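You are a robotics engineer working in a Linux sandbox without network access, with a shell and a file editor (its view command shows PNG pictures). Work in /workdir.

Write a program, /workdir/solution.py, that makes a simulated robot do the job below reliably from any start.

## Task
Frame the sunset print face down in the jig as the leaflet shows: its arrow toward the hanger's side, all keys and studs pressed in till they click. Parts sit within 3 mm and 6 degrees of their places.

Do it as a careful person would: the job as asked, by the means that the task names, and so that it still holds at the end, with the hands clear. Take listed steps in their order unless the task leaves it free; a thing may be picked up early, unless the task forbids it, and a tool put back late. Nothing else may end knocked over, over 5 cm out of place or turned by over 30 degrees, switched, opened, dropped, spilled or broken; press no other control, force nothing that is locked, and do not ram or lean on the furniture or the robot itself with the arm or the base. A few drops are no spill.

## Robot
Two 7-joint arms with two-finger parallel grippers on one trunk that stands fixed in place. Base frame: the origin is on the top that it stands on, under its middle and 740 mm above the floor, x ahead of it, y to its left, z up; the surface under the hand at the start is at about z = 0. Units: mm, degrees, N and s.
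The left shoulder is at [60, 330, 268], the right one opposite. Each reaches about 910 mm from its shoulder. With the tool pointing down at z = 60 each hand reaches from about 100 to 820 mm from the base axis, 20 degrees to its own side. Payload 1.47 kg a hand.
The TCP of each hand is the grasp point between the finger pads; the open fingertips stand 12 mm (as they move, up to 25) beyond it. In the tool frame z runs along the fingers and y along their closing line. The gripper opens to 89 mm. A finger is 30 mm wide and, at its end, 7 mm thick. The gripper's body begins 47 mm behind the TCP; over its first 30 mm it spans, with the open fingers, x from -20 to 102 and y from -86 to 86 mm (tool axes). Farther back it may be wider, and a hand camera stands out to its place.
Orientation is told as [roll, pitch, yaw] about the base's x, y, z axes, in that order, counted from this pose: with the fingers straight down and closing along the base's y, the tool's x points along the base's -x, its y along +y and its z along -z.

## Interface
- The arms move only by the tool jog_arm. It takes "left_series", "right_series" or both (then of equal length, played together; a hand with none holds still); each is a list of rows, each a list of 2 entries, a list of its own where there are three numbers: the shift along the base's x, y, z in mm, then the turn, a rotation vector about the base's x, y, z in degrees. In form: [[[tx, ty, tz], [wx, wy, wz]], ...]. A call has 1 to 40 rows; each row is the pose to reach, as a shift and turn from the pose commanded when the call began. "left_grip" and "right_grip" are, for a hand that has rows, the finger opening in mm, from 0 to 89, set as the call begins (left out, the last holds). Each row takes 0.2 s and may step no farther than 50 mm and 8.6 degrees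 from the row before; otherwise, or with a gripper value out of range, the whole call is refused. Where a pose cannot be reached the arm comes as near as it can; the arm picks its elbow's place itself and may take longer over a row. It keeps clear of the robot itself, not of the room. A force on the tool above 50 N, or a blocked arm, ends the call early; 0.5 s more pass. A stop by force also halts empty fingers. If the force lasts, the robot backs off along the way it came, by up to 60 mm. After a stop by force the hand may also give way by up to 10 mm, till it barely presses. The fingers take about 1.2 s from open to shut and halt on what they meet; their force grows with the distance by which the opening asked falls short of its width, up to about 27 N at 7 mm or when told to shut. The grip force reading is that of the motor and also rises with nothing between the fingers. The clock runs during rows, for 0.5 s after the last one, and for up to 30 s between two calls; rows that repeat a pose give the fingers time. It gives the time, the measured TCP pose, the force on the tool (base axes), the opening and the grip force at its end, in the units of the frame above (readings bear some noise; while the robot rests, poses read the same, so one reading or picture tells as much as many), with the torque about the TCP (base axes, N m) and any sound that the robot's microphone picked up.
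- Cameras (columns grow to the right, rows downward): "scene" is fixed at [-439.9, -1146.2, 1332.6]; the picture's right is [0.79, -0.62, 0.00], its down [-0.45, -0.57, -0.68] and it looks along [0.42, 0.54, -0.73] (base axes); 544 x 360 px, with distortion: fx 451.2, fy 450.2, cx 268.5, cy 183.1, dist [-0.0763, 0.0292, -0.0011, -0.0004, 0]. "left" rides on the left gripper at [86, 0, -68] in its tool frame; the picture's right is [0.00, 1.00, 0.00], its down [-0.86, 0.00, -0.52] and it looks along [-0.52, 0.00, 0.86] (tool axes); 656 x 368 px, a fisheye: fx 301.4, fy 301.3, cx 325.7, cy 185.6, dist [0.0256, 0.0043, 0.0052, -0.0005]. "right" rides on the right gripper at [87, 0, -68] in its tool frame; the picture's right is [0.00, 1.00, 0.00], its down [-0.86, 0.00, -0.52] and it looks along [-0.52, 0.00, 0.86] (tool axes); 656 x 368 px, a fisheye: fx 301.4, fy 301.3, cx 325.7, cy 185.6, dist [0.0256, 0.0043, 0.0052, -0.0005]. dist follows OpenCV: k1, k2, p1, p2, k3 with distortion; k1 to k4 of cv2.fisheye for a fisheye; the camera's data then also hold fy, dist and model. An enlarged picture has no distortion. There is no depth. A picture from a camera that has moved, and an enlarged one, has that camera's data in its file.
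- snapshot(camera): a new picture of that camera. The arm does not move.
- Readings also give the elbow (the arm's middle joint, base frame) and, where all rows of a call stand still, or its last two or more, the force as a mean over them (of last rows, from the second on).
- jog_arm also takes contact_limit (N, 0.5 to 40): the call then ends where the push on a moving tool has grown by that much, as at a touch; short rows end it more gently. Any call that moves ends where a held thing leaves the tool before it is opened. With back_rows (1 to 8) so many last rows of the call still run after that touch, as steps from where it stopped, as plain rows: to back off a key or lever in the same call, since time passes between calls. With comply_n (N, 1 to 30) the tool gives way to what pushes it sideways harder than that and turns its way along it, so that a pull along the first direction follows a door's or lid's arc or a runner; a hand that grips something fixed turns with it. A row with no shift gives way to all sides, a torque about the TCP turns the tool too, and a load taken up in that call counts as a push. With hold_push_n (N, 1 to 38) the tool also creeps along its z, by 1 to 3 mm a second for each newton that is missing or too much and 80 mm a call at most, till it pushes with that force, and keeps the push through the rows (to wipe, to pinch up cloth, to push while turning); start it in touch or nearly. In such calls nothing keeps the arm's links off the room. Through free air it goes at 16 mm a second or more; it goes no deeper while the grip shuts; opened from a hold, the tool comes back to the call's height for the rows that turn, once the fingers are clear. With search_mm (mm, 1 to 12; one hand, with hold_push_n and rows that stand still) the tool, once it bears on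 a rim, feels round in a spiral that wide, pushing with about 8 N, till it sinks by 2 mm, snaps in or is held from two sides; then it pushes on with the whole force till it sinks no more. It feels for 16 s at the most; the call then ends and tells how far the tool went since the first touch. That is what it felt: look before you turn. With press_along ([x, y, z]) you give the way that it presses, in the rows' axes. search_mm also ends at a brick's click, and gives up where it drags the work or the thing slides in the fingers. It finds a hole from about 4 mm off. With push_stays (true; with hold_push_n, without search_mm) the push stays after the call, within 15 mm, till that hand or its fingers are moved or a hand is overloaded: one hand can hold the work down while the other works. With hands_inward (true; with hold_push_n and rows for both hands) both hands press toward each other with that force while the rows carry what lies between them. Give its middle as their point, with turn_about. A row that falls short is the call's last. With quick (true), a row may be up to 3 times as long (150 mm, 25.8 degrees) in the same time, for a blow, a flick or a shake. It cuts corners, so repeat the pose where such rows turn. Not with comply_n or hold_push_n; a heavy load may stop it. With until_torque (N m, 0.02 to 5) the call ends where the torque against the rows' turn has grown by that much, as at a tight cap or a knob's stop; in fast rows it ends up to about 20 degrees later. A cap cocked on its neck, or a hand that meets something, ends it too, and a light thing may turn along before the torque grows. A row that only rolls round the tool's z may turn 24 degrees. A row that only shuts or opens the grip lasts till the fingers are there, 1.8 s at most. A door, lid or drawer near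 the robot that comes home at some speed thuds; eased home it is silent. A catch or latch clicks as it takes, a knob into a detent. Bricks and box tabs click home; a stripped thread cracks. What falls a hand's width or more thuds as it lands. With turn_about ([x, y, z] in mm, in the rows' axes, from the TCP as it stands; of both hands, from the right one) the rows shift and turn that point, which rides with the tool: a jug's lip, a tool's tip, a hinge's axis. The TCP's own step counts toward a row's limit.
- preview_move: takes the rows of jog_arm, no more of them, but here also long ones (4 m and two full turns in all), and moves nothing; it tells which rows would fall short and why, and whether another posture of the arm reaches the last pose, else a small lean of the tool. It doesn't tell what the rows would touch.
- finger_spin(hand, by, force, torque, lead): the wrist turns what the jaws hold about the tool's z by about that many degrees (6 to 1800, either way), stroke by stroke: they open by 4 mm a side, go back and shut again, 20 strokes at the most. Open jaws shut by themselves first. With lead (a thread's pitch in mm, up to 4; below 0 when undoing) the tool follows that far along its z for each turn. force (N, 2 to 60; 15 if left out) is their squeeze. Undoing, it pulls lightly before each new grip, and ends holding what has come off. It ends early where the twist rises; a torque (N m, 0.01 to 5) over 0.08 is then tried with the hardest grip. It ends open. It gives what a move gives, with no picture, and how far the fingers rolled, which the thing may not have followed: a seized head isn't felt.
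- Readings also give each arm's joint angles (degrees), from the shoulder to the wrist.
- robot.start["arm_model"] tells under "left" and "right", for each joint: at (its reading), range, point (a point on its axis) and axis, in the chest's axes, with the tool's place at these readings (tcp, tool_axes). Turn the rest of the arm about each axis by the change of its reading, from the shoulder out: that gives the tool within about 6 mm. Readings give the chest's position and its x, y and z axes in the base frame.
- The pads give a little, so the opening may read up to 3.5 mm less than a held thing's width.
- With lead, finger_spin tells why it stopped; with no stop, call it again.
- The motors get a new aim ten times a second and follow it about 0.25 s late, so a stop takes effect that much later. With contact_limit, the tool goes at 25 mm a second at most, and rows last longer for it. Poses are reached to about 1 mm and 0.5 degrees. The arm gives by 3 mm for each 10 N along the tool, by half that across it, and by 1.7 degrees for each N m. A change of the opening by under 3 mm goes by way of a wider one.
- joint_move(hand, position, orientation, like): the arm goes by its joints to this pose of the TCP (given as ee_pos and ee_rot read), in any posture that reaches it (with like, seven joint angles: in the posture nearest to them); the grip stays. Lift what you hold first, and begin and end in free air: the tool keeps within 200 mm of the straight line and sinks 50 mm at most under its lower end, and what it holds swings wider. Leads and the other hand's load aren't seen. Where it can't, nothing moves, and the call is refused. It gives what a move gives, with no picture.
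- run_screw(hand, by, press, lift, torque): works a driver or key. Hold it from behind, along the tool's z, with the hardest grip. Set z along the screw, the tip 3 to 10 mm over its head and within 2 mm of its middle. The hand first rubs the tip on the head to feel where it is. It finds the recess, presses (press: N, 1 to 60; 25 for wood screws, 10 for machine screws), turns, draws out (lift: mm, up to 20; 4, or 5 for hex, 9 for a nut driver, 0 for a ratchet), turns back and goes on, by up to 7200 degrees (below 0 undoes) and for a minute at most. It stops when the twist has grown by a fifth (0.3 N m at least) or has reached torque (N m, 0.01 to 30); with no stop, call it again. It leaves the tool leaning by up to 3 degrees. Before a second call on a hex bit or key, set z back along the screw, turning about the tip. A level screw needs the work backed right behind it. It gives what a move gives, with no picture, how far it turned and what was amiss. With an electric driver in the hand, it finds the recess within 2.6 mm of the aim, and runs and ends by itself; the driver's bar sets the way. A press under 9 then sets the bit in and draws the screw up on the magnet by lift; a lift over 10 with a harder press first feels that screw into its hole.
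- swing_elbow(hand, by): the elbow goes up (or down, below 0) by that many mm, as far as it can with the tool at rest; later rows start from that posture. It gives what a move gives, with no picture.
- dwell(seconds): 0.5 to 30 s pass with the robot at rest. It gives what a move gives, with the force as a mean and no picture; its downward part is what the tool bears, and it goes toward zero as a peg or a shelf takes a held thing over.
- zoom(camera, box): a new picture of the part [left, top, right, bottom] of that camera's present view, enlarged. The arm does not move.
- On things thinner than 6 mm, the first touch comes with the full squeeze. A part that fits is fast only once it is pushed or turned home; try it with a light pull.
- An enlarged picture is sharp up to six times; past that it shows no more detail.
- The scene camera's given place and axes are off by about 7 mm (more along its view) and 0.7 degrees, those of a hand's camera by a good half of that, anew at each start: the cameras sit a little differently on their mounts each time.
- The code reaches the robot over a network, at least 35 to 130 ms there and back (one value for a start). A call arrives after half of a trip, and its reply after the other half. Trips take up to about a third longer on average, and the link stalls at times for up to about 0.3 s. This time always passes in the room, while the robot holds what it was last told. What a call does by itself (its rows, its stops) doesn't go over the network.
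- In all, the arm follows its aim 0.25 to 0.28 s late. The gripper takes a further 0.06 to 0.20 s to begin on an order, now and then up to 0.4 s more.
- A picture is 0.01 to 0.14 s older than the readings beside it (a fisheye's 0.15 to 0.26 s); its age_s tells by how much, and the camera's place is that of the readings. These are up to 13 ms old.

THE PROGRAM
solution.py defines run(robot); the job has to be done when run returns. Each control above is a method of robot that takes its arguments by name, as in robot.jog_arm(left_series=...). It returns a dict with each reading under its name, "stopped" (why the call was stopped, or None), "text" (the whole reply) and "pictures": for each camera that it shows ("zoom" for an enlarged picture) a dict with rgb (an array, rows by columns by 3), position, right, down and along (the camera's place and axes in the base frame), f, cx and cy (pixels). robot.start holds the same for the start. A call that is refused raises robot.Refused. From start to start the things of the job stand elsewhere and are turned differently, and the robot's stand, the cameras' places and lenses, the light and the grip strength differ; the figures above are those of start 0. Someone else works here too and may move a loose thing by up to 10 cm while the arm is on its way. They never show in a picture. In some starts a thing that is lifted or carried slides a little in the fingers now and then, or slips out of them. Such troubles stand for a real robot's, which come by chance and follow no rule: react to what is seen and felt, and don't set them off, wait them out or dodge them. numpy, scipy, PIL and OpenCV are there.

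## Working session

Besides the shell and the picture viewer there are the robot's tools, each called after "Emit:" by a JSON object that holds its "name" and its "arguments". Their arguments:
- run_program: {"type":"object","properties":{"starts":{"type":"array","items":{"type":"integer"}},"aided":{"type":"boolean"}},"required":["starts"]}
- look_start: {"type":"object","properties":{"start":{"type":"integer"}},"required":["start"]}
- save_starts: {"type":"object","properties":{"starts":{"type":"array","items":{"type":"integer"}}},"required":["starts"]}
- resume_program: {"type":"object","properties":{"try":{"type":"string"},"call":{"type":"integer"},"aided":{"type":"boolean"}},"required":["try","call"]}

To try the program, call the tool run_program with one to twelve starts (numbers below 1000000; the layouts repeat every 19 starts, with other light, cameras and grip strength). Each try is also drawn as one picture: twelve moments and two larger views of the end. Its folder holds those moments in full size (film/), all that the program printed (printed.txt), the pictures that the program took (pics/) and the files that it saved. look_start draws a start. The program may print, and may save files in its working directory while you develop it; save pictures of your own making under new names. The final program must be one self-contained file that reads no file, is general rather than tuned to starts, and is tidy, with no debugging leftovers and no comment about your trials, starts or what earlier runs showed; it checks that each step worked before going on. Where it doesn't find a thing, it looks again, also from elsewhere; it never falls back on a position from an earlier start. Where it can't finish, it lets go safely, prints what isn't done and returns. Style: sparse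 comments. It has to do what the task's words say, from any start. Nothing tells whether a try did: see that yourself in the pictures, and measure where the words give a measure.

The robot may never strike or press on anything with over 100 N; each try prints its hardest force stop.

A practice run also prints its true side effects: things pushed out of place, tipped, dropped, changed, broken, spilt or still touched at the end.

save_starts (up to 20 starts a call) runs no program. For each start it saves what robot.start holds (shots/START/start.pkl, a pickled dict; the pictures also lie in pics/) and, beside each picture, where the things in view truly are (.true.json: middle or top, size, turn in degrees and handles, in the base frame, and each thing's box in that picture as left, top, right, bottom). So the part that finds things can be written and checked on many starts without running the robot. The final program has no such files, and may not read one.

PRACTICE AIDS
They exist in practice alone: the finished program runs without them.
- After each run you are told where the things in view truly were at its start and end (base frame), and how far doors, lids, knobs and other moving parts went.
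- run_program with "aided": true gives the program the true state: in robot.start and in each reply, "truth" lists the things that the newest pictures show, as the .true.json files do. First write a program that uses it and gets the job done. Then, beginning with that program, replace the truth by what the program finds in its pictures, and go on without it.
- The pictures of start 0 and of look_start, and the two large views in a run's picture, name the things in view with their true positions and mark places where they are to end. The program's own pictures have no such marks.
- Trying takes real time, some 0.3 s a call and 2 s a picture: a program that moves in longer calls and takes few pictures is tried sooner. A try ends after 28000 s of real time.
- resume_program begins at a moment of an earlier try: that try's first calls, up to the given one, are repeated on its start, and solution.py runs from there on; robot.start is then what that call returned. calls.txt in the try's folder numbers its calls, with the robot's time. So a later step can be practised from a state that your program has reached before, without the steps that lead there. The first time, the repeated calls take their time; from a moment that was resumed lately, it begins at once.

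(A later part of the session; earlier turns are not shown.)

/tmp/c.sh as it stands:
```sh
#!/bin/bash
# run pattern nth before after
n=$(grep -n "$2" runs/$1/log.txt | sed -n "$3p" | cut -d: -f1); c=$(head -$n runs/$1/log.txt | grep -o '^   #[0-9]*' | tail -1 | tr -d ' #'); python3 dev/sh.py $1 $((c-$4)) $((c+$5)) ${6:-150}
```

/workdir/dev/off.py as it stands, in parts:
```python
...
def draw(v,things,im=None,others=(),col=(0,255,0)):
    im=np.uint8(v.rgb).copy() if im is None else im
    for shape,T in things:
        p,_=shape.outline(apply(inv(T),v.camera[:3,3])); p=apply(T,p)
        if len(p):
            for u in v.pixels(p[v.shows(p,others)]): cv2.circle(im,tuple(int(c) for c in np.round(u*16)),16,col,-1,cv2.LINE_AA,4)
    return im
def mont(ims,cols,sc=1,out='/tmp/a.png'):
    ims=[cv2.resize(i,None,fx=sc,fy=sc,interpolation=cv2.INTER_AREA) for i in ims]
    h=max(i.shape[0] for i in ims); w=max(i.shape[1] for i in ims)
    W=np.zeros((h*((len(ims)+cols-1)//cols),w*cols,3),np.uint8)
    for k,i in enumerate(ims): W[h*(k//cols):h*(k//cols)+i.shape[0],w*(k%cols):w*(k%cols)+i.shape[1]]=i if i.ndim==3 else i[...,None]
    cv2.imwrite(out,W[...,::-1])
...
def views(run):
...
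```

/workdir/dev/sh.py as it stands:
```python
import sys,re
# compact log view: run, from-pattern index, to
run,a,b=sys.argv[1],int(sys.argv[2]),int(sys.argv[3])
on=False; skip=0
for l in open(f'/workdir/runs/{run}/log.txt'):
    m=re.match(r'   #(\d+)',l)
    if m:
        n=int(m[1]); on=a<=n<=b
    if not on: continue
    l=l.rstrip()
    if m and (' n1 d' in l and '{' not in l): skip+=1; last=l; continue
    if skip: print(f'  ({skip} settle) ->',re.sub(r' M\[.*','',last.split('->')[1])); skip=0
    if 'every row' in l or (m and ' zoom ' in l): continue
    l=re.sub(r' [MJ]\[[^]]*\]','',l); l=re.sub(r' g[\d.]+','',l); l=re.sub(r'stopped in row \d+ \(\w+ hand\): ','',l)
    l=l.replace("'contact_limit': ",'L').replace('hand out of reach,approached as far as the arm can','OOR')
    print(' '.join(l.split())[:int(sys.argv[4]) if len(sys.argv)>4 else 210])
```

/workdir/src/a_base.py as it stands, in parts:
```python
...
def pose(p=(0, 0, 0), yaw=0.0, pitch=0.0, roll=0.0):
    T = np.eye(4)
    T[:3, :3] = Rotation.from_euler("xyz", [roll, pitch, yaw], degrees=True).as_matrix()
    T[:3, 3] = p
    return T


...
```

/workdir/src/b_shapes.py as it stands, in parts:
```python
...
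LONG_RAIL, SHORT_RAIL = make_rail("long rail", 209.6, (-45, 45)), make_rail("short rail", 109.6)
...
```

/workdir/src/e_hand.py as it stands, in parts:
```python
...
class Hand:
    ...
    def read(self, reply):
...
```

```bash
cd /workdir && sed -n 255,325p runs/019_start139/log.txt | grep -v preview | cut -c1-210; sed -n 375,400p runs/019_start139/log.txt | cut -c1-200
```

```text
INSERT Goal([412.4 23.2 30. 0.2 0. 0. ] slot)
   #185 zoom v36 
=in_fingers v36 -> [[ -0.38 0.06 25.35 0.04 -0.07 179.95] 0.97]
=fit jig [v36] [-0.23 -0.18  0.   -0.    0.   -0.11] 0.94
   #186 t347 l n2 d[-0.4 -3.2  0. ]  -> [412.9,19.8,80.8] [-0.2,-0.3,179.8] F[-0.9,-0.1,-0.8] M[-0.02,0.0,-0.02] o26.1 g27.8 J[93,21,-53,126,25,44,23] 
   #187 t348 l n6 d[  0.   0. -17.] {'contact_limit': 3} -> [413.2,19.5,63.3] [-0.2,-0.3,179.8] F[0.2,0.0,-0.2] M[-0.03,-0.02,-0.02] o26.1 g27.9 J[91,24,-50,126,28,42,21] 
   #188 t349 l n1 d[-0.  1.  0.]  -> [412.7,20.7,63.0] [-0.2,-0.3,179.8] F[-0.1,0.0,-0.4] M[0.0,0.01,0.02] o26.1 g27.6 J[91,24,-50,127,28,42,21] 
   #189 t350 l n1 d[-0.2  0.1  0.2]  -> [412.4,20.5,64.4] [-0.2,-0.3,179.8] F[-0.1,-0.4,-0.5] M[-0.03,0.0,0.0] o26.1 g28.0 J[91,23,-50,127,28,42,21] 
   #190 t351 l n1 d[-0.1  0.2 -0.3]  -> [412.4,20.6,62.8] [-0.2,-0.3,179.8] F[-0.5,-0.7,-1.0] M[-0.02,0.0,0.0] o26.1 g27.5 J[91,24,-50,127,28,42,21] 
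   #191 t352 l n1 d[-0.1  0.2  0.3]  -> [412.4,20.6,63.9] [-0.2,-0.3,179.8] F[0.4,0.1,0.0] M[-0.02,0.02,0.0] o26.1 g28.0 J[91,23,-50,127,28,42,21] 
   #192 t354 l n8 d[-0.  5.  0.] {'contact_limit': 6} -> [412.4,24.0,63.7] [0.0,-0.3,179.7] F[0.5,-2.0,-0.3] M[-0.07,0.02,-0.04] o26.1 g28.4 J[91,23,-50,128,28,41,21] 
   #193 t354 l n1 d[ 0.  -2.8 -0. ]  -> [412.7,23.2,63.5] [-0.2,-0.4,179.8] F[0.4,-0.1,0.1] M[-0.01,0.0,-0.01] o26.1 g27.9 J[91,23,-50,127,27,41,21] 
   #194 t355 l n1 d[-0.2  0.   0. ]  -> [412.9,23.0,63.7] [-0.2,-0.3,179.8] F[-0.6,-0.6,-0.8] M[-0.02,0.01,-0.02] o26.1 g27.8 J[91,23,-50,127,27,41,21] 
   #195 t356 l n1 d[-0.3  0.1 -0. ]  -> [412.2,23.7,63.6] [-0.1,-0.3,179.8] F[-0.5,-0.8,-0.6] M[-0.03,-0.02,-0.01] o26.1 g27.9 J[91,23,-50,127,27,41,21] 
   #196 t357 l n1 d[-0.1 -0.2  0. ]  -> [412.2,23.9,64.5] [-0.2,-0.3,179.8] F[-0.7,-0.5,-0.7] M[0.0,-0.01,0.0] o26.1 g28.0 J[91,23,-51,127,27,41,21] 
   #197 t358 l n1 d[-0.1 -0.2 -0.3]  -> [411.7,22.7,63.8] [-0.2,-0.3,179.8] F[0.3,0.2,0.2] M[0.01,0.01,-0.01] o26.1 g27.8 J[91,23,-50,127,27,41,21] 
   #198 t358 l n1 d[ 0.1  0.2 -0.1]  -> [411.5,22.8,63.8] [-0.2,-0.3,179.8] F[0.0,-0.8,-0.1] M[-0.01,0.02,0.0] o26.1 g28.3 J[91,23,-50,127,27,41,21] 
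   #199 t359 l n1 d[ 0.2  0.1 -0.1]  -> [411.5,22.8,63.8] [-0.2,-0.3,179.8] F[-0.3,-0.1,-0.2] M[0.03,-0.02,0.01] o26.1 g27.5 J[91,23,-50,127,27,41,21] 
   #200 t360 l n1 d[ 0.2  0.1 -0.1]  -> [411.5,22.8,63.8] [-0.2,-0.3,179.8] F[0.0,-1.5,0.1] M[0.06,0.0,0.0] o26.1 g27.9 J[91,23,-50,127,27,41,21] 
   #201 t361 l n1 d[ 0.2  0.1 -0.1]  -> [412.4,23.5,63.8] [-0.2,-0.3,179.8] F[-0.1,1.0,-0.2] M[-0.03,-0.01,0.01] o26.1 g28.0 J[91,23,-50,127,27,41,21] 
   #202 t363 l n9 d[ 0.   0.  -8.7] {'contact_limit': 5} -> [412.0,24.1,55.3] [-0.2,-0.3,179.8] F[0.4,0.0,-1.5] M[0.01,0.01,0.01] o26.1 g28.3 J[90,24,-49,127,29,40,20] 
   #203 t364 l n1 d[ 0.  -0.7 -0. ] {'contact_limit': 3} -> [412.5,23.1,55.1] [-0.2,-0.3,179.8] F[-0.4,0.1,-0.3] M[0.01,0.02,0.02] o26.1 g27.6 J[90,24,-49,127,29,40,20] 
   #204 t365 l n1 d[0. 0. 0.] {'left_grip': 35.0} -> [412.5,23.1,55.1] [-0.2,-0.3,179.8] F[0.0,-0.1,1.0] M[-0.01,-0.01,0.01] o34.8 g0.1 J[90,24,-49,127,29,40,20] 
   #205 t366 l n1 d[0. 0. 0.]  -> [412.5,23.1,55.1] [-0.2,-0.3,179.8] F[-1.5,0.0,0.4] M[-0.01,-0.01,0.01] o34.8 g0.0 J[90,24,-49,127,29,40,20] 
   #206 t368 l n6 d[ 0.  0. 25.]  -> [412.5,22.2,80.5] [-0.1,-0.2,179.9] F[0.0,-0.2,-0.7] M[-0.02,-0.02,0.01] o34.8 g0.1 J[94,21,-54,127,25,43,23] 
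SECURE <short rail [412. 23. 30. 0. 0. 0.] s1 f0>
   #207 t371 l n10 d[-0.   0.5 -0.7] {'left_grip': 0.0} -> [412.0,23.1,79.8] [-0.1,-0.3,179.9] F[0.3,0.1,0.2] M[-0.01,-0.01,0.01] o0.2 g22.6 J[94,21,-54,127,25,43,23] 
   #208 t372 l n1 d[0. 0. 0.]  -> [412.0,23.1,79.8] [-0.1,-0.3,179.9] F[0.5,0.1,0.9] M[0.03,0.03,0.04] o0.2 g22.7 J[94,21,-54,127,25,43,23] 
   #209 t376 l n21 d[  0.   0. -20.] {'contact_limit': 2} -> [412.9,23.3,63.1] [-0.1,-0.2,179.9] F[0.1,0.4,0.3] M[0.0,-0.02,-0.02] o0.2 g23.1 J[91,24,-51,127,28,41,21] stopped in row 18 (left hand): touch
   #210 t378 l n6 d[ 0.  0. 45.]  -> [412.2,22.7,108.2] [-0.1,-0.2,179.9] F[0.6,0.0,0.0] M[0.02,0.01,0.0] o0.2 g22.4 J[96,17,-57,126,20,46,27] 
   #211 zoom v37 
=recheck <short rail [412. 23. 30. 0. 0. 0.] s1 f0> [v37] -> [0.94 [412.1 22.98 29.99 -0.13 0. 0.01]]
PICK <short rail [ 453.6 -189.3 18.2 92.1 0. -0. ] s1 f0>
   #212 t380 l n1 d[0. 0. 0.] {'left_grip': 42.0} -> [412.2,22.7,107.9] [-0.1,-0.2,179.9] F[-0.1,0.1,0.5] M[0.03,0.02,0.02] o41.4 g0.1 J[96,17,-57,126,20,46,27] 
=choose_plan -> Plan(c2.3 left w26 m8.0 tip[ 0. 0. -1.] Goal([ 411.8 206.6 30. -180. -0. -0. ] slot) put[ 412. 207. 54. -180. -0. -0.])
   #215 t385 l n21 d[  41.6 -212.3  -20.7]  -> [454.2,-188.8,86.0] [-0.2,0.0,92.1] F[0.1,0.0,-0.1] M[0.01,-0.01,-0.05] o41.4 g0.1 J[70,47,-26,76,21,61,-46] 
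   #216 zoom v38 
=recheck <short rail [ 453.6 -189.3 18.2 92.1 0. -0. ] s1 f1> [v38] -> [0.96 [ 454.73 -190.32 18.22 92.11 0.04 -0.03]]
   #217 t387 l n3 d[  1.2  -1.  -25. ]  -> [456.0,-191.3,62.3] [-0.2,0.0,92.1] F[-0.2,-0.5,0.1] M[0.0,0.02,0.03] o41.4 g0.0 J[70,50,-25,76,22,59,-46] 
   #218 t389 l n7 d[  0.   0. -20.] {'contact_limit': 4} -> [455.4,-189.9,42.6] [-0.2,0.0,92.1] F[0.4,0.0,0.2] M[-0.02,0.0,-0.01] o41.4 g0.0 J[70,51,-24,77,22,57,-47] 
   #219 t390 l n1 d[0. 0. 0.]  -> [455.2,-189.8,42.5] [-0.2,0.0,92.1] F[0.3,0.4,-0.1] M[-0.01,-0.03,-0.03] o41.4 g0.1 J[70,51,-24,77,22,57,-47] 
   #220 t390 l n1 d[-0.2 -0.2 -0. ]  -> [455.2,-189.9,42.5] [-0.2,0.0,92.1] F[0.4,0.9,-0.2] M[-0.01,0.0,-0.02] o41.4 g0.0 J[70,51,-24,77,22,57,-47] 
   #221 t391 l n1 d[-0.2 -0.1 -0. ]  -> [454.4,-190.5,42.3] [-0.2,0.0,92.1] F[-0.2,0.8,-0.9] M[-0.02,-0.02,0.0] o41.4 g0.1 J[70,51,-24,77,22,57,-47] 
   #222 t392 l n1 d[0. 0. 0.] {'left_grip': 0.0} -> [454.4,-190.4,42.3] [-0.2,0.0,92.1] F[-0.1,0.3,-0.6] M[-0.01,-0.03,0.01] o26.0 g28.2 J[70,51,-24,77,22,57,-47] 
   #223 t394 l n2 d[0. 0. 0.]  -> [454.4,-190.4,42.3] [-0.2,0.0,92.1] F[-0.7,0.3,0.5] M[0.0,-0.05,-0.01] o26.0 g27.9 J[70,51,-24,77,22,57,-47] 
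   #224 zoom v39 
=recheck <short rail [ 454.7 -190.3 18.2 92.1 0. -0. ] s1 f1> [v39] -> [0.82 [ 454.37 -190.37 18.2 92.17 0.04 -0.03]]
=in_fingers v39 -> [[ -0.46 0.1 24.93 179.91 -0.01 -179.99] 0.99]
   #225 t396 l n6 d[ 0.  0. 20.]  -> [455.1,-190.4,62.7] [-0.2,0.0,92.1] F[0.2,-0.1,-0.3] M[0.03,-0.01,0.0] o26.0 g28.3 J[70,49,-24,76,21,59,-46] 
   #227 t401 l n23 d[-42.8 397.1  17.7]  -> [411.9,207.1,79.9] [0.0,-0.1,-179.9] F[-0.1,-0.8,0.0] M[0.0,0.02,0.01] o26.0 g27.8 J[83,-7,-65,148,-11,36,27] 
INSERT Goal([ 411.8 206.6 30. -180. -0. -0. ] slot)
   #228 zoom v40 
=in_fingers v40 -> [[ -0.51 0.06 25.01 179.92 0.14 179.97] 0.94]
=fit jig [v40] [ 0.07  0.11  0.   -0.    0.   -0.03] 0.98
   #229 t402 l n2 d[0.1 3.1 0. ]  -> [412.0,209.9,79.8] [0.0,-0.1,-179.9] F[0.3,0.5,-0.5] M[0.02,-0.02,0.01] o26.0 g27.9 J[83,-7,-65,148,-11,36,27] 
   #230 t404 l n6 d[  0.   0. -17.] {'contact_limit': 3} -> [412.0,210.1,62.1] [0.0,-0.1,-179.9] F[-0.2,-0.5,-0.2] M[-0.02,0.0,-0.01] o26.0 g28.0 J[86,0,-67,149,-1,32,19] 
   #231 t405 l n1 d[ 0. -1. -0.]  -> [412.1,209.9,62.3] [0.0,-0.1,-179.9] F[-0.1,-0.2,0.2] M[0.05,0.03,0.04] o26.0 g28.1 J[86,0,-67,149,-1,32,20] 
   #232 t406 l n1 d[-0.  -0.4  0.3]  -> [412.1,208.2,63.6] [0.0,0.0,-179.9] F[0.6,0.6,-0.9] M[-0.02,0.0,-0.01] o26.0 g0.2 J[86,-1,-67,149,-1,32,20] 
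   #233 t407 l n1 d[-0.   0.2 -0.2]  -> [412.1,208.3,63.6] [0.0,-0.1,-179.9] F[0.3,0.2,0.4] M[0.01,0.02,0.0] o26.0 g28.0 J[86,-1,-67,149,-1,32,20] 
   #234 t409 l n8 d[ 0. -5. -0.] {'contact_limit': 6} -> [411.7,205.8,62.6] [-0.3,-0.2,-180.0] F[-0.5,5.1,1.1] M[0.1,0.04,-0.1] o26.0 g28.0 J[86,0,-67,148,0,32,20] 
   #235 t410 l n1 d[-0.   2.7  0. ]  -> [411.3,206.6,62.7] [0.0,0.0,-179.9] F[0.8,0.2,0.0] M[-0.02,-0.05,-0.01] o26.0 g27.8 J[86,0,-67,149,-1,32,20] 
   #236 t410 l n1 d[0.3 0.  0.2]  -> [412.1,207.4,62.8] [0.0,-0.1,-179.9] F[0.6,-0.5,-0.7] M[-0.04,0.03,0.05] o26.0 g28.0 J[86,0,-67,149,0,32,20] 
   #237 t411 l n1 d[-0.  -0.3  0.1]  -> [412.2,207.3,62.9] [0.0,-0.1,-179.9] F[-0.1,0.5,0.2] M[0.0,-0.03,0.03] o26.0 g28.5 J[86,0,-67,149,0,32,20] 
   #238 t412 l n1 d[-0.1 -0.2  0.1]  -> [411.8,206.2,62.9] [-0.1,-0.1,-179.9] F[0.0,1.6,0.1] M[0.06,-0.04,-0.03] o26.0 g28.5 J[86,0,-67,148,0,32,20] 
   #239 t413 l n1 d[0.1 0.1 0.1]  -> [411.9,206.0,63.4] [0.0,0.0,-179.9] F[-0.4,0.5,-0.7] M[-0.01,-0.03,0.0] o26.0 g27.9 J[86,0,-67,148,-1,32,20] 
   #240 t414 l n1 d[ 0.   0.2 -0.1]  -> [412.4,206.5,63.2] [0.0,-0.1,-179.9] F[0.7,0.0,-0.5] M[-0.01,0.05,0.02] o26.0 g27.6 J[86,0,-67,148,0,32,20] 
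   #241 t416 l n9 d[ 0.   0.  -8.7] {'contact_limit': 5} -> [412.5,205.9,57.6] [-0.1,-0.2,-179.9] F[0.2,1.0,0.5] M[0.0,0.09,0.01] o26.0 g27.7 J[86,2,-66,148,4,31,16] stopped in row 8 (left hand): touch
   #242 t417 l n2 d[-0.   2.3  5.5]  -> [412.4,208.1,63.1] [0.1,-0.1,-179.9] F[-0.2,-1.5,0.6] M[-0.03,-0.01,0.04] o26.0 g27.8 J[86,0,-67,149,0,32,20] 
   #279 t468 l n1 d[-0.   2.3  0. ]  -> [412.4,205.4,66.7] [-0.1,0.0,-179.9] F[-0.7,0.7,0.1] M[0.05,0.02,0.02] o26.0 g28.1 J[96,-3,-77,148,-5,32,23] 
   #280 t468 l n1 d[ 0.   0.2 -0.1]  -> [412.8,206.1,67.6] [-0.1,-0.1,-180.0] F[-0.4,0.0,0.0] M[0.01,0.05,0.01] o26.0 g27.4 J[95,-3,-77,148,-5,33,23] 
   #281 t469 l n1 d[-0.1 -0.1 -0.5]  -> [412.2,205.6,67.4] [-0.1,0.0,-179.9] F[0.6,-1.0,0.5] M[0.0,-0.06,-0.03] o26.0 g27.7 J[95,-3,-76,148,-6,33,24] 
   #282 t470 l n1 d[ 0.1  0.1 -0.4]  -> [412.2,205.5,66.5] [-0.1,0.0,-180.0] F[0.4,-0.3,0.6] M[0.01,0.0,0.01] o26.0 g27.7 J[96,-3,-77,148,-5,32,23] 
   #283 t471 l n1 d[ 0.1  0.1 -0.1]  -> [412.2,205.6,66.4] [-0.1,0.0,-180.0] F[0.4,1.0,0.7] M[0.01,-0.02,0.02] o26.0 g28.7 J[96,-3,-77,148,-5,32,23] 
   #284 t474 l n9 d[ 0.   0.  -8.7] {'contact_limit': 5} -> [411.9,205.8,57.7] [-0.1,-0.1,-180.0] F[0.0,1.5,0.6] M[-0.03,0.0,-0.04] o26.0 g27.9 J[96,4,-75,148,7,31,14] stopped in row 9 (left hand): to
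   #285 t474 l n2 d[-0.   1.2 -0.1] {'contact_limit': 3} -> [411.5,206.8,57.5] [0.0,0.0,-180.0] F[2.0,0.5,0.6] M[0.0,-0.01,-0.02] o26.0 g27.8 J[96,3,-76,149,6,31,15] 
   #286 t476 l n1 d[0. 0. 0.] {'left_grip': 35.0} -> [411.6,206.8,57.5] [0.0,0.0,-180.0] F[-0.5,-0.2,0.4] M[0.01,0.01,0.0] o34.9 g0.1 J[96,3,-76,149,6,31,15] 
   #287 t477 l n1 d[0. 0. 0.]  -> [411.5,206.8,57.5] [0.0,0.0,-180.0] F[-0.1,0.1,0.6] M[0.04,-0.01,-0.02] o34.9 g0.0 J[96,3,-76,149,6,31,15] 
   #288 t479 l n6 d[ 0.  0. 25.]  -> [411.6,207.8,82.2] [0.0,0.0,-180.0] F[-0.3,0.1,0.5] M[0.01,0.02,0.0] o34.9 g0.0 J[89,-10,-71,148,-16,37,31] 
SECURE <short rail [ 412.1 206.5 30. -179.9 -0. -0. ] s1 f0>
   #289 t482 l n10 d[-0.4 -0.6 -3.4] {'left_grip': 0.0} -> [411.4,207.9,79.2] [0.0,0.0,-180.0] F[-0.4,0.1,0.0] M[0.01,-0.02,0.01] o0.2 g22.2 J[92,-10,-74,148,-16,36,31] 
   #290 t483 l n1 d[0. 0. 0.]  -> [411.4,207.9,79.2] [0.0,0.0,-180.0] F[0.0,0.6,-0.4] M[0.0,-0.03,0.03] o0.2 g22.5 J[92,-10,-74,148,-16,36,31] 
   #291 t484 l n1 d[ 0.2 -0.5  0. ]  -> [411.1,206.1,79.0] [0.0,0.0,-180.0] F[-0.5,0.1,-0.8] M[0.02,0.02,0.0] o0.2 g22.5 J[92,-10,-74,148,-16,36,31] 
   #292 t485 l n1 d[0.3 0.1 0.1]  -> [411.2,206.2,79.0] [0.0,0.0,-180.0] F[0.2,-0.6,0.3] M[0.02,0.0,-0.04] o0.2 g22.4 J[92,-10,-74,148,-16,36,31] 
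   #293 t486 l n1 d[0.3 0.1 0.1]  -> [411.2,206.2,79.0] [0.0,0.0,-180.0] F[0.4,-0.4,-0.3] M[-0.01,0.01,0.02] o0.2 g22.4 J[92,-10,-74,148,-16,36,31] 
   #294 t486 l n1 d[0.3 0.1 0.1]  -> [412.2,207.0,80.1] [0.0,0.0,-180.0] F[0.7,0.3,-0.4] M[0.04,0.05,0.01] o0.2 g22.8 J[92,-10,-74,148,-16,36,31] 
   #295 t491 l n21 d[  0.   0. -20.] {'contact_limit': 2} -> [412.7,206.2,63.2] [0.0,0.0,-180.0] F[0.3,0.4,0.2] M[0.04,-0.01,0.01] o0.2 g22.7 J[102,0,-83,148,-1,32,20] stopped in row 19 (left hand): t
   #296 t493 l n6 d[ 0.  0. 45.]  -> [411.7,207.4,107.6] [0.0,0.1,-179.9] F[0.2,0.2,-0.1] M[0.03,-0.01,0.01] o0.2 g22.1 J[84,-17,-66,146,-22,43,36] 
   #297 zoom v44 
=recheck <short rail [ 412.1 206.5 30. -179.9 -0. -0. ] s1 f0> [v44] -> [0.93 [ 411.22 206.49 30.04 -179.84 -0. -0.02]]
PICK <key [297.7 61.3 15.4 1.5 0. 0. ] s1 f0>
   #298 t496 l n1 d[0. 0. 0.] {'left_grip': 38.0} -> [411.7,207.4,107.4] [0.0,0.0,-180.0] F[0.1,-0.4,0.9] M[0.0,0.02,-0.01] o38.2 g0.1 J[84,-17,-66,146,-22,43,36] 
   #299 preview every row is in reach
   #300 preview every row is in reach
=choose_plan -> Plan(c2.1 left w22 m8.0 tip[ 0. 0. -0.] Goal([373.1 203.6 34.5 45.1 -0. 0. ] slot) put[373. 204. 60. 135. -0. -0.])
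```

```bash
cd /workdir && /tmp/c.sh 019_start134 "did not get down" 1 10 10 190; echo ......; /tmp/c.sh 019_start134 "did not get down" 2 6 1 190; echo ....; /tmp/c.sh 019_start134 "did not get down" 3 6 1 190;  echo ....; /tmp/c.sh 019_start134 "long rail is not as" 1 4 28 190
```

```text
#105 t248 r n23 d[16. 0.1 0. ] -> [326.4,14.1,187.6] [-0.1,-0.1,177.7] F[-0.4,0.1,-0.7] o88.8
=recheck <short rail [ 438. -167.9 18.1 169.9 0. -0. ] s1 f0> [v24] -> [0.82 [ 437.39 -167.93 18.05 169.66 0.03 -0.01]]
=recheck <key [ 336. -193.2 15.4 76.3 0. 0. ] s1 f0> [v24] -> [0.82 [ 336.03 -194.33 15.4 77.03 0. -0. ]]
=recheck <key [276.9 -97.5 15.4 134.8 -0. -0. ] s1 f0> [v25 v24] -> [0.87 [277.01 -98.02 15.41 134.1 -0. 0. ]]
=recheck <stud [252.5 -22.6 23. -0.4 -0. -0. ] s1 f0> [v25 v24] -> [0.65 [252.88 -23.09 23. -0.36 -0. -0. ]]
=review [v24 v25] -> [<long rail [316.9 10.8 21.7 -85.3 0.1 5.1] s0 f0>]
PICK <long rail [316.9 10.8 21.7 -85.3 0.1 5.1] s1 f0>
#107 t279 r n1 d[0. 0. 0.] {'right_grip': 42.0} -> [326.5,14.1,187.5] [-0.1,-0.1,177.7] F[-0.6,-0.3,0.7] o42.3
=choose_plan -> Plan(c0.3 right w26 m8.0 tip[ 0. 0. -1.] Goal([370.3 15. 30. -89.9 0. 0. ] slot) put[370. 15. 54. -90. 0. 0.])
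#110 t285 r n22 d[-13.5 -4.1 -96.4] -> [314.1,11.2,90.6] [4.8,0.1,-85.3] F[-0.5,0.0,0.2] o42.3
=recheck <long rail [316.9 10.8 21.7 -85.3 0.1 5.1] s1 f1> [v26] -> [0.61 [317. 11.27 21.71 -85.32 0.13 5.08]]
#112 t286 r n3 d[ 0.1 0.5 -25. ] -> [313.9,12.1,67.1] [4.8,0.1,-85.3] F[0.9,-0.5,0.5] o42.3
#113 t288 r n7 d[ 1.8 0.1 -19.9] {L4} -> [315.2,11.4,51.4] [4.8,0.1,-85.3] F[-0.4,-0.2,0.7] o42.3 touch
!! pick Trouble the fingers did not get down to the long rail
RECOVER
#114 t290 r n6 d[ 0. 0. 35.] -> [314.8,10.6,86.7] [4.8,0.1,-85.3] F[0.3,-0.2,0.2] o42.3
LOOK_ROUND [317.3 11.6 26.5]
#116 t295 r n13 d[ -9.2 18.6 128. ] {'right_grip': 89.0} -> [304.5,28.9,214.8] [-0.1,-0.1,-72.0] F[-0.2,-0.1,0.7] o88.8
#119 t300 r n23 d[ 33.1 -12.7 0. ] -> [338.7,16.8,215.0] [0.1,-0.1,177.9] F[-0.3,0.0,-0.6] o88.8
=fit jig [v27 v28] [-0.32 0.21 -0.02 0. 0. 0.02] 0.98
=recheck <short rail [ 503.7 -264.4 18.1 62.1 -0. -0. ] s1 f0> [v27] -> [0.75 [ 502.72 -264.75 18.06 62.61 -0.02 -0.03]]
=recheck <short rail [ 438. -167.9 18.1 169.9 0. -0. ] s1 f0> [v27] -> [0.88 [ 437.18 -167.79 18.05 169.64 0.03 -0.01]]
=recheck <key [ 336. -193.2 15.4 76.3 0. 0. ] s1 f0> [v27] -> [0.75 [ 335.8 -194.21 15.4 77.44 0. -0. ]]
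=recheck <key [276.9 -97.5 15.4 134.8 -0. -0. ] s1 f0> [v28 v27] -> [0.84 [276.9 -97.96 15.41 134.61 -0. 0. ]]
=recheck <stud [252.5 -22.6 23. -0.4 -0. -0. ] s1 f0> [v28 v27] -> [0.65 [252.8 -23.08 23. -0.36 -0. -0. ]]
=recheck <stud [ 224.6 -401.5 6.5 -179.1 -0. 180. ] s0 f0> [v27] -> [-0.28 [ 225.09 -396.15 6.49 -179.09 -0. 180. ]]
=recheck <key [ 428.5 -244.4 15.2 102.6 0. 90. ] s0 f0> [v27] -> [0.54 [ 428.14 -243.59 15.2 104.75 0. 90. ]]
=recheck <long rail [317. 11.3 21.7 -85.3 0.1 5.1] s0 f1> [v28 v27] -> [0.53 [316.8 11.12 21.7 -85.24 0.13 5.08]]
=review [v27 v28] -> [<key [ 227. -403.4 11.6 110.9 -19.8 21. ] s0 f0>]
INSPECT <long rail [317. 11.3 21.7 -85.3 0.1 5.1] s0 f1>
#122 t307 r n10 d[-10.8 0.3 -25.8] -> [327.7,15.8,188.3] [0.1,-0.1,177.9] F[-0.5,-0.8,-0.3] o88.8
......
#127 t340 r n1 d[0. 0. 0.] {'right_grip': 42.0} -> [311.7,16.9,188.7] [0.1,-0.1,-72.3] F[-0.3,-0.4,0.0] o42.1
=choose_plan -> Plan(c1.7 right w26 m8.0 tip[-18. 0. 0.] Goal([370.3 15. 30. -89.9 0. 0. ] slot) put[370. 33. 55. -90. 0. 0.])
#130 t344 r n12 d[ 0.3 10.8 -97.1] -> [312.2,27.5,93.0] [4.4,0.2,-85.2] F[1.2,0.3,-0.8] o42.1
=recheck <long rail [316.8 10.2 21.4 -85.3 0.2 4.5] s1 f1> [v31] -> [0.61 [317.06 9.63 21.4 -85.26 0.19 4.54]]
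#132 t345 r n3 d[ 0.2 -0.6 -25. ] -> [312.8,27.1,67.6] [4.3,0.1,-85.3] F[-1.1,-0.4,1.0] o42.1
#133 t347 r n7 d[ 1.6 0.1 -19.9] {L4} -> [313.7,28.1,50.7] [4.3,0.1,-85.2] F[-1.2,-1.0,1.2] o42.4 touch
!! pick Trouble the fingers did not get down to the long rail
RECOVER
#134 t349 r n6 d[ 0. 0. 35.] -> [313.7,27.6,87.1] [4.4,0.2,-85.2] F[-0.5,-0.1,-0.1] o42.1
LOOK_ROUND [315.6 28.3 25.8]
....
#147 t402 r n1 d[0. 0. 0.] {'right_grip': 42.0} -> [312.7,15.4,188.5] [0.0,0.1,-72.2] F[-0.2,-0.2,0.2] o41.9
=choose_plan -> Plan(c1.6 right w26 m8.0 tip[18. 0. -1.] Goal([370.3 15. 30. -89.9 0. 0. ] slot) put[370. -3. 54. -90. 0. 0.])
#150 t405 r n12 d[ 3.2 -23.3 -97.4] -> [315.5,-7.1,91.2] [4.6,0.0,-85.0] F[0.7,-0.1,0.3] o41.9
=recheck <long rail [316.9 10.3 21.7 -85.2 -0.1 4.8] s1 f1> [v36] -> [0.62 [317.03 10.64 21.74 -85.23 -0.1 4.81]]
#152 t407 r n3 d[ 0.1 0.3 -25. ] -> [315.1,-5.8,66.1] [4.6,0.0,-85.1] F[0.2,-0.6,0.5] o41.9
#153 t409 r n7 d[ 1.7 0.1 -19.9] {L4} -> [317.4,-7.5,48.7] [4.6,0.0,-85.0] F[0.1,0.0,0.9] o41.9 touch
!! pick Trouble the fingers did not get down to the long rail
RECOVER
#154 t411 r n6 d[ 0. 0. 35.] -> [317.0,-7.2,84.9] [4.6,0.0,-85.0] F[0.4,0.3,-0.1] o41.9
LOOK_ROUND [319.4 -7.3 23.8]
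....
=choose_plan -> Plan(c5.5 right w26 m8.0 tip[0. 0. 2.] Goal([370.3 15. 30. -89.9 0. 0. ] slot) put[370. 15. 57. -90. 0. 0.])
#170 t469 r n21 d[ 8.9 -17.1 -73.9] -> [321.5,0.1,115.2] [0.1,0.8,141.0] F[-0.2,0.1,0.1] o42.2
#171 t472 r n13 d[ 2.8 -5.4 -23.3] -> [323.4,-5.6,92.1] [0.1,0.9,95.2] F[0.7,0.3,0.0] o42.2
=recheck <long rail [323.2 -6.6 19.1 94.9 1.1 0. ] s1 f1> [v41] -> [0.31 [322.83 -5.68 19.12 95.1 1.09 0.04]]
!! pick Trouble the long rail is not as it was
RECOVER
#173 t475 r n6 d[ 0. 0. 35.] -> [323.5,-6.4,126.9] [0.1,0.9,95.2] F[-0.4,0.5,-0.7] o42.2
LOOK_ROUND [323.4 -6. 67.1]
#175 t481 r n20 d[21.4 4.5 88. ] {'right_grip': 89.0} -> [345.2,-1.2,214.4] [0.1,0.3,175.8] F[-0.5,-0.2,-0.5] o88.4
#178 t486 r n23 d[-32.6 13.9 0. ] -> [312.5,12.4,215.4] [0.1,-0.2,-74.2] F[-0.1,0.6,0.2] o88.4
=fit jig [v42 v43] [-0.29 0.04 -0. 0. 0.01 0.03] 0.99
=recheck <short rail [ 503.7 -264.4 18.1 62.1 -0. -0. ] s1 f0> [v43] -> [0.77 [ 503.45 -264.37 18.06 62.3 -0.02 -0.03]]
=recheck <short rail [ 438. -167.9 18.1 169.9 0. -0. ] s1 f0> [v43] -> [0.86 [ 437.59 -167.77 18.05 169.68 0.03 -0.01]]
=recheck <key [ 336. -193.2 15.4 76.3 0. 0. ] s1 f0> [v43] -> [0.77 [ 336.29 -194.25 15.4 77.34 0. -0. ]]
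=recheck <key [276.9 -97.5 15.4 134.8 -0. -0. ] s1 f0> [v43 v42] -> [0.84 [277.03 -98.14 15.41 133.94 -0. 0. ]]
=recheck <stud [252.5 -22.6 23. -0.4 -0. -0. ] s1 f0> [v43 v42] -> [0.63 [252.77 -23.02 23. -0.36 -0. -0. ]]
=recheck <key [ 428.5 -244.4 15.2 102.6 0. 90. ] s0 f0> [v43] -> [0.48 [ 428.46 -243.28 15.2 104.9 0. 90. ]]
=recheck <key [ 227. -403.4 11.6 110.9 -19.8 21. ] s0 f0> [v43] -> [0.57 [ 227.77 -403.41 11.59 110.66 -19.8 21.02]]
=recheck <long rail [323.2 -6.6 19.1 94.9 1.1 0. ] s0 f1> [v43 v42] -> [0.51 [322.69 -5.76 19.12 94.87 1.09 0.04]]
=review [v42 v43] -> []
INSPECT <long rail [323.2 -6.6 19.1 94.9 1.1 0. ] s0 f1>
#181 t491 r n10 d[ 0.9 -13.4 -28.6] -> [312.4,-1.1,187.2] [-0.2,0.2,-73.8] F[-0.1,0.1,0.1] o88.4
#184 t497 r n23 d[16. -0.4 -0. ] -> [329.5,-0.7,186.5] [-0.1,-0.1,176.2] F[-0.4,0.7,0.9] o88.4
=recheck <short rail [ 438. -167.9 18.1 169.9 0. -0. ] s1 f0> [v44] -> [0.82 [ 437.64 -167.54 18.05 169.92 0.03 -0.01]]
=recheck <key [ 336. -193.2 15.4 76.3 0. 0. ] s1 f0> [v44] -> [0.83 [ 336.09 -194.05 15.4 77.08 0. -0. ]]
=recheck <key [276.9 -97.5 15.4 134.8 -0. -0. ] s1 f0> [v45 v44] -> [0.82 [277.02 -97.64 15.42 133.96 -0. 0. ]]
=recheck <stud [252.5 -22.6 23. -0.4 -0. -0. ] s1 f0> [v45 v44] -> [0.60 [252.75 -22.76 23. -0.36 -0. -0. ]]
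=review [v44 v45] -> [<long rail [317.3 5.6 21.4 -85.2 0.1 4.7] s0 f0>]
PICK <long rail [317.3 5.6 21.4 -85.2 0.1 4.7] s1 f0>
#186 t530 r n11 d[ 11.1 -328.6 184.2] -> [340.7,-329.8,371.8] [0.0,0.0,-179.8] F[0.6,0.5,0.2] o88.4
#187 t531 joint_move {'hand': 'right', 'position': [340.0, -330.0, 370.0], 'orientation': [0.0, -1.2722218725854067e-14, 180.0], 'like': [40, -45, -35, 126, -25, 95, 25]} -> [340.6, -330.1, 
#188 t534 r n11 d[-110.6 -249.9 -90.6] -> [229.7,-578.5,278.1] [-0.2,0.1,150.0] F[-0.3,-0.2,1.0] o88.4
#189 t536 l n1 d[0. 0. 0.] {'left_grip': 42.0} -> [227.5,577.4,279.9] [-0.1,-0.4,-150.3] F[-0.6,0.0,-0.6] o42.3
=choose_plan -> Plan(c2.0 left w26 m8.0 tip[0. 0. 0.] Goal([370.3 15. 30. -89.9 0. 0. ] slot) put[370. 15. 55. 90. -0. -0.])
#192 t543 l n31 d[ 83.6 -574.8 -188.6] -> [311.4,2.8,91.2] [-4.6,-0.4,94.6] F[-0.1,-1.5,0.2] o42.3
=recheck <long rail [317.3 5.6 21.4 -85.2 0.1 4.7] s1 f1> [v46] -> [0.62 [316.92 6.1 21.39 -85.39 0.07 4.66]]
#194 t544 l n3 d[ -0.4 0.6 -25. ] -> [311.9,3.3,66.8] [-4.6,-0.5,94.6] F[-0.5,-0.2,-0.5] o42.3
#195 t547 l n7 d[ 1.6 0.1 -19.9] {L4} -> [312.7,3.3,46.2] [-4.6,-0.5,94.5] F[0.5,0.3,-0.4] o42.3
```

```bash
cd /workdir && cat > /tmp/u1.py <<'E'
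exec(open('/workdir/dev/off.py').read())
V=views('019_start134')
T=pose((317,11.3,21.7),-85.3,0.1,5.1)
ims=[draw(V[i],[(LONG_RAIL,T)]) for i in (24,25,26,31)]
mont(ims,2,0.8)
E
python3 /tmp/u1.py; /tmp/c.sh 019_start134 "long rail is not as" 1 -24 40 190
```

```text
/tmp/c.sh: line 3: c--24: arithmetic syntax error in expression (error token is "24")
```

View /tmp/a.png

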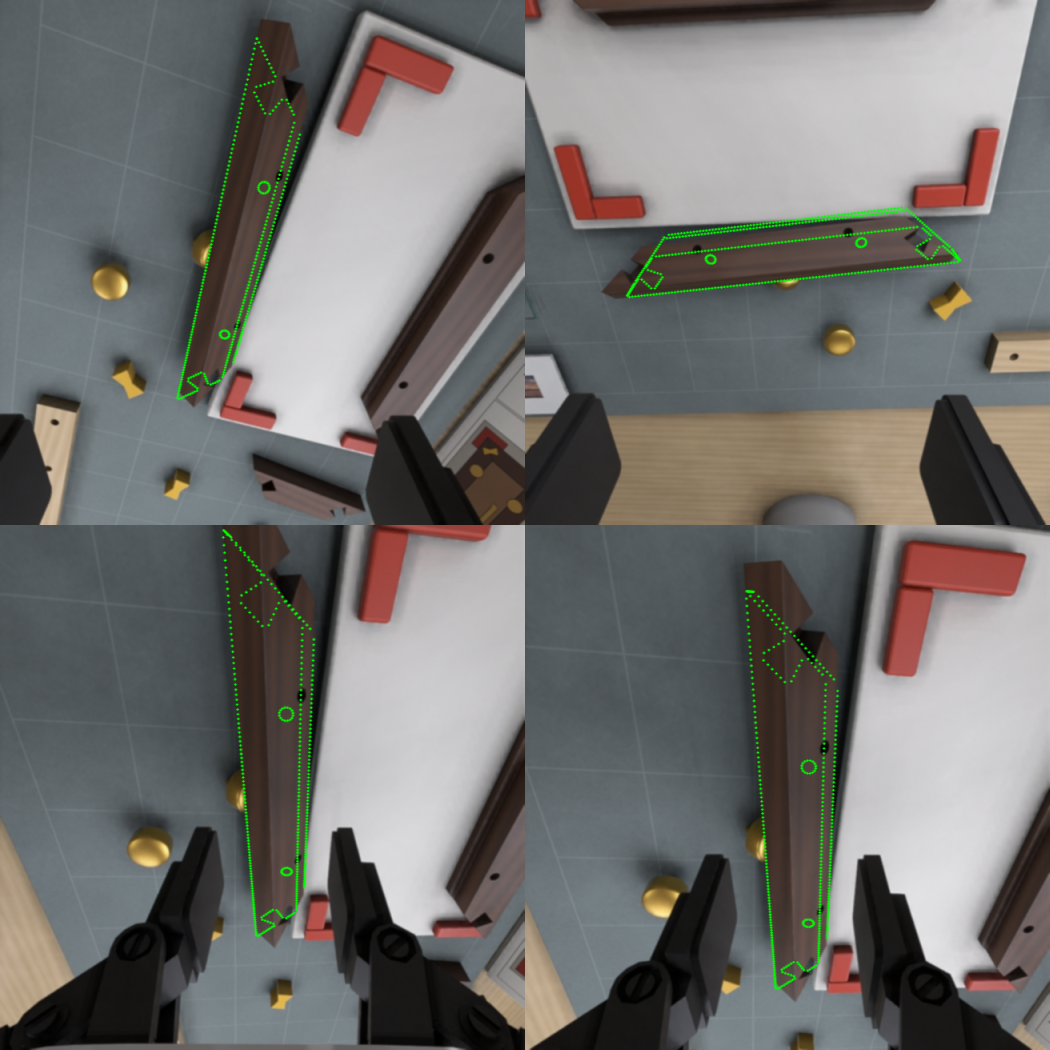

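```bash
cd /workdir && /tmp/c.sh 019_start127 "key does not go in" 1 24 1 150; echo ......; /tmp/c.sh 019_start127 "mount does not go in" 1 40 1 150 | head -24; grep -n "in_fingers\|=fit frame\|=fit jig" runs/019_start127/log.txt | sed -n 18,60p | cut -c1-100
```

```text
  (7 settle) ->  [441.4,164.5,70.9] [-0.2,36.1,134.9] F[-1.4,1.0,20.9]
#382 t607 l n1 d[-0.3 -0. -0.8] {L5} -> [441.4,164.4,70.9] [-0.1,36.2,134.9] F[0.6,0.6,18.9] o12.8
#383 t623 l n4 d[0. 0. 0.] {'hold_push_n': 8,'search_mm': 2.5} -> [448.5,156.6,71.3] [3.7,34.1,140.3] F[-1.1,1.6,6.2] o12.8 the left tool went since t
#384 t625 l n6 d[ 0. 0. 12.] -> [448.3,155.2,81.0] [3.8,34.0,140.2] F[-0.4,0.6,-0.5] o12.8
#385 t626 l n4 d[ -7.8 9.3 -11.8] -> [442.1,164.3,71.3] [0.1,36.0,134.9] F[1.1,-1.4,3.2] o12.8
  (11 settle) ->  [440.9,164.1,70.6] [0.0,36.0,134.9] F[0.5,0.1,14.8]
#397 t636 l n1 d[-0.2 0.1 -0.7] {L5} -> [440.9,164.2,70.6] [0.1,36.1,134.8] F[1.8,-1.4,14.3] o12.8
#398 t653 l n4 d[0. 0. 0.] {'hold_push_n': 8,'search_mm': 4} -> [447.3,147.1,71.5] [3.3,32.6,139.5] F[-2.5,1.7,10.2] o12.8 the left tool went since th
#399 t654 l n6 d[ 0. 0. 12.] -> [447.2,147.3,79.7] [3.4,32.2,139.6] F[-0.2,-0.1,-0.3] o12.8
!! insert Trouble the key does not go in
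RECOVER
#400 t656 l n6 d[ 0. 0. 35.] -> [446.5,147.3,114.6] [3.4,32.2,139.6] F[0.0,-0.1,0.1] o12.8
LOOK_ROUND [456.4 137.6 58.6]
......
#681 t1275 l n2 d[0. 0. 0.] -> [449.1,203.6,50.5] [-0.1,3.0,89.1] F[0.0,-0.2,0.3] o56.5
=recheck <mount [449. 204. 34.5 -90.9 -12.1 -0.1] s1 f1> [v77] -> [0.74 [448.73 204.77 34.46 -91.15 -12.1 -0.06]]
=in_fingers v77 -> [[ -2.24 0.38 16.07 0.23 9.28 179.57] 0.80]
#683 t1277 l n6 d[ 0. 0. 20.] -> [449.3,204.7,70.2] [-0.1,3.0,89.1] F[0.2,-0.8,-0.4] o56.5
#685 t1281 l n14 d[ -36.7 -139.9 11.2] -> [412.2,64.2,80.9] [-0.1,-1.4,90.2] F[-0.1,-0.8,-0.5] o56.5
INSERT Goal([412. 66.4 49.8 -90. -8. 0. ] slot)
=in_fingers v78 -> [[ -1.89 0.19 15.84 0.26 9.27 179.36] 0.67]
=fit frame [v78] [ 0.03 -0.17 -0.01 0.01 0. 0.04] 0.54
#687 t1282 l n2 d[ 0. -2.2 -0. ] -> [411.7,61.8,80.0] [-0.1,-1.4,90.2] F[0.5,-0.5,0.5] o56.5
#688 t1284 l n4 d[ 0. 0. -11.] {L3} -> [412.4,61.6,70.0] [-0.1,-1.4,90.2] F[0.0,-0.7,0.3] o56.5
  (3 settle) ->  [412.4,61.6,70.3] [-0.1,-1.4,90.2] F[-0.3,-0.3,0.4]
#692 t1287 l n5 d[ 0. 0. -4.7] {L2} -> [413.1,61.4,68.3] [-0.1,-1.4,90.2] F[0.1,-0.7,0.1] o56.5 touch
  (9 settle) ->  [411.4,61.9,70.9] [-0.1,-1.4,90.3] F[-0.4,-0.4,-0.1]
#702 t1296 l n5 d[ 0. 0. -4.7] {L2} -> [411.2,61.9,67.6] [-0.1,-1.5,90.2] F[0.0,0.0,0.7] o56.5 touch
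  (2 settle) ->  [413.3,61.6,71.0] [-0.1,-1.4,90.2] F[0.1,-0.1,0.4]
#705 t1299 l n5 d[ 0. 0. -4.7] {L2} -> [413.5,61.7,68.8] [-0.1,-1.4,90.2] F[-0.8,0.0,0.7] o56.5 touch
  (12 settle) ->  [410.8,62.9,70.6] [-0.1,-1.4,90.2] F[0.1,-0.8,-0.2]
#718 t1310 l n5 d[ 0. 0. -4.7] {L2} -> [411.1,62.0,67.6] [-0.1,-1.5,90.2] F[0.2,0.1,-0.1] o56.5 touch
  (2 settle) ->  [414.3,61.9,70.5] [-0.1,-1.4,90.2] F[0.3,-1.1,-0.9]
#721 t1314 l n5 d[ 0. 0. -4.7] {L2} -> [413.7,61.6,68.4] [-0.1,-1.5,90.2] F[0.0,-0.3,0.2] o56.5 touch
!! insert Trouble the mount does not go in
RECOVER
#722 t1315 l n6 d[ 0. 0. 35.] -> [413.3,61.7,104.7] [-0.1,-1.4,90.2] F[0.0,-0.2,0.3] o56.5
LOOK_ROUND [413.7 62.3 43.4]
291:=fit frame [v38] [-0.27 -0.54 -0.   -0.01  0.01  0.13] 0.56
325:=in_fingers v40 -> [[ -5.16 0.35 25.21 90.16 0.14 -179.08] 0.98]
331:=in_fingers v41 -> [[ -5.22 0.32 25.41 90.28 0.22 -178.17] 0.93]
332:=fit frame [v41] [-0.28 -0.59 -0.01  0.01  0.    0.2 ] 0.86
369:=in_fingers v43 -> [[ -1.67 0.13 26.74 -89.95 -0.05 -173.62] 1.00]
375:=in_fingers v44 -> [[ -1.1 0.09 26.29 -89.97 -0.02 -173.46] 0.91]
376:=fit frame [v44] [ 0.17 -0.61  0.    0.02  0.02 -0.04] 0.62
474:=in_fingers v53 -> [[ -4.06 0.28 28.78 179.75 36.4 180. ] 0.94]
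481:=in_fingers v54 -> [[ -0.32 -0.28 25.56 179.69 37.12 179.98] 0.74]
482:=fit frame [v54] [-0.1   0.26 -0.   -0.   -0.   -0.14] 0.88
523:=fit jig [v55 v56] [-0.01 -0.19  0.01  0.   -0.   -0.11] 0.92
559:=in_fingers v60 -> [[ -1.49 0.41 25.94 90. -0.07 178.59] 1.00]
566:=in_fingers v61 -> [[ -1.82 0.26 26.41 90.01 -0.06 -177.2 ] 0.92]
567:=fit frame [v61] [ 0.6  -0.5  -0.01  0.01 -0.01 -0.18] 0.69
608:=in_fingers v63 -> [[ -1.33 0.07 18.44 0.22 8.65 -179.99] 0.94]
625:=fit jig [v64 v65] [-0.    0.11 -0.   -0.02 -0.01 -0.08] 0.91
730:=fit jig [v66 v67] [-0.06 -0.14  0.   -0.03 -0.   -0.05] 0.93
816:=in_fingers v71 -> [[ -0.5 0.49 15.5 0.22 8.84 179.64] 0.92]
833:=fit jig [v72 v73] [-0.18 -0.55 -0.    0.01  0.   -0.08] 0.83
863:=in_fingers v77 -> [[ -2.24 0.38 16.07 0.23 9.28 179.57] 0.80]
869:=in_fingers v78 -> [[ -1.89 0.19 15.84 0.26 9.27 179.36] 0.67]
870:=fit frame [v78] [ 0.03 -0.17 -0.01  0.01  0.    0.04] 0.54
916:=fit jig [v79 v80] [-0.19 -0.27 -0.   -0.02 -0.   -0.02] 0.93
922:=in_fingers v81 -> [[ -1.9 0.24 15.9 0.22 9.23 179.39] 0.63]
923:=fit frame [v81] [ 0.41 -0.45 -0.03  0.   -0.   -0.24] 0.74
972:=in_fingers v83 -> [[-39.65 -0.16 28.12 0.54 18.28 177.96] 0.86]
978:=in_fingers v84 -> [[-39.33 -0.25 27.63 0.59 18.41 177.67] 0.84]
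979:=fit frame [v84] [ 0.53 -0.37 -0.02  0.02  0.01 -0.53] 0.62
1062:=in_fingers v86 -> [[ -0.94 0.29 15.69 -0.09 9.4 -179.83] 0.90]
1079:=fit jig [v87 v88] [ 0.12  0.11 -0.   -0.02 -0.   -0.11] 0.77
1106:=in_fingers v92 -> [[ 54.64 -0.07 25.57 -0.33 -8.9 -179.85] 0.89]
1118:=fit jig [v93 v94] [-0.03 -0.58  0.01  0.01  0.   -0.06] 0.82
1143:=in_fingers v98 -> [[ 55.63 -0.08 24. -0.38 -8.97 -179.84] 0.90]
1149:=in_fingers v99 -> [[ 55.67 -0.07 23.82 -0.44 -8.79 -179.8 ] 0.90]
1150:=fit frame [v99] [ 0.25 -0.26 -0.03 -0.    0.   -0.1 ] 0.92
1183:=in_fingers v101 -> [[ -0.4 0.32 23.23 -60.01 -0.81 -178.59] 1.00]
1189:=in_fingers v102 -> [[ -0.38 0.27 23.32 -60.01 -0.73 -178.72] 1.00]
1190:=fit frame [v102] [ 0.25 -0.77 -0.01 -0.   -0.01  0.07] 0.87
1223:=in_fingers v104 -> [[ -0.26 0.21 22.34 30.01 -1.41 179.15] 1.00]
1229:=in_fingers v105 -> [[ -0.47 0.17 22.55 30.01 -1.44 179.12] 0.96]
1230:=fit frame [v105] [ 0.93 -0.74  0.   -0.    0.   -0.11] 0.89
1268:=fit jig [v106 v107 v108 v109 v110 v111 v112 v113] [ 2.28  2.89  0.01 -0.02 -0.01 -1.99] 0.76
1288:=in_fingers v115 -> [[ -10.09 0.35 22.92 -118.7 9.13 -163.83] 1.00]
```

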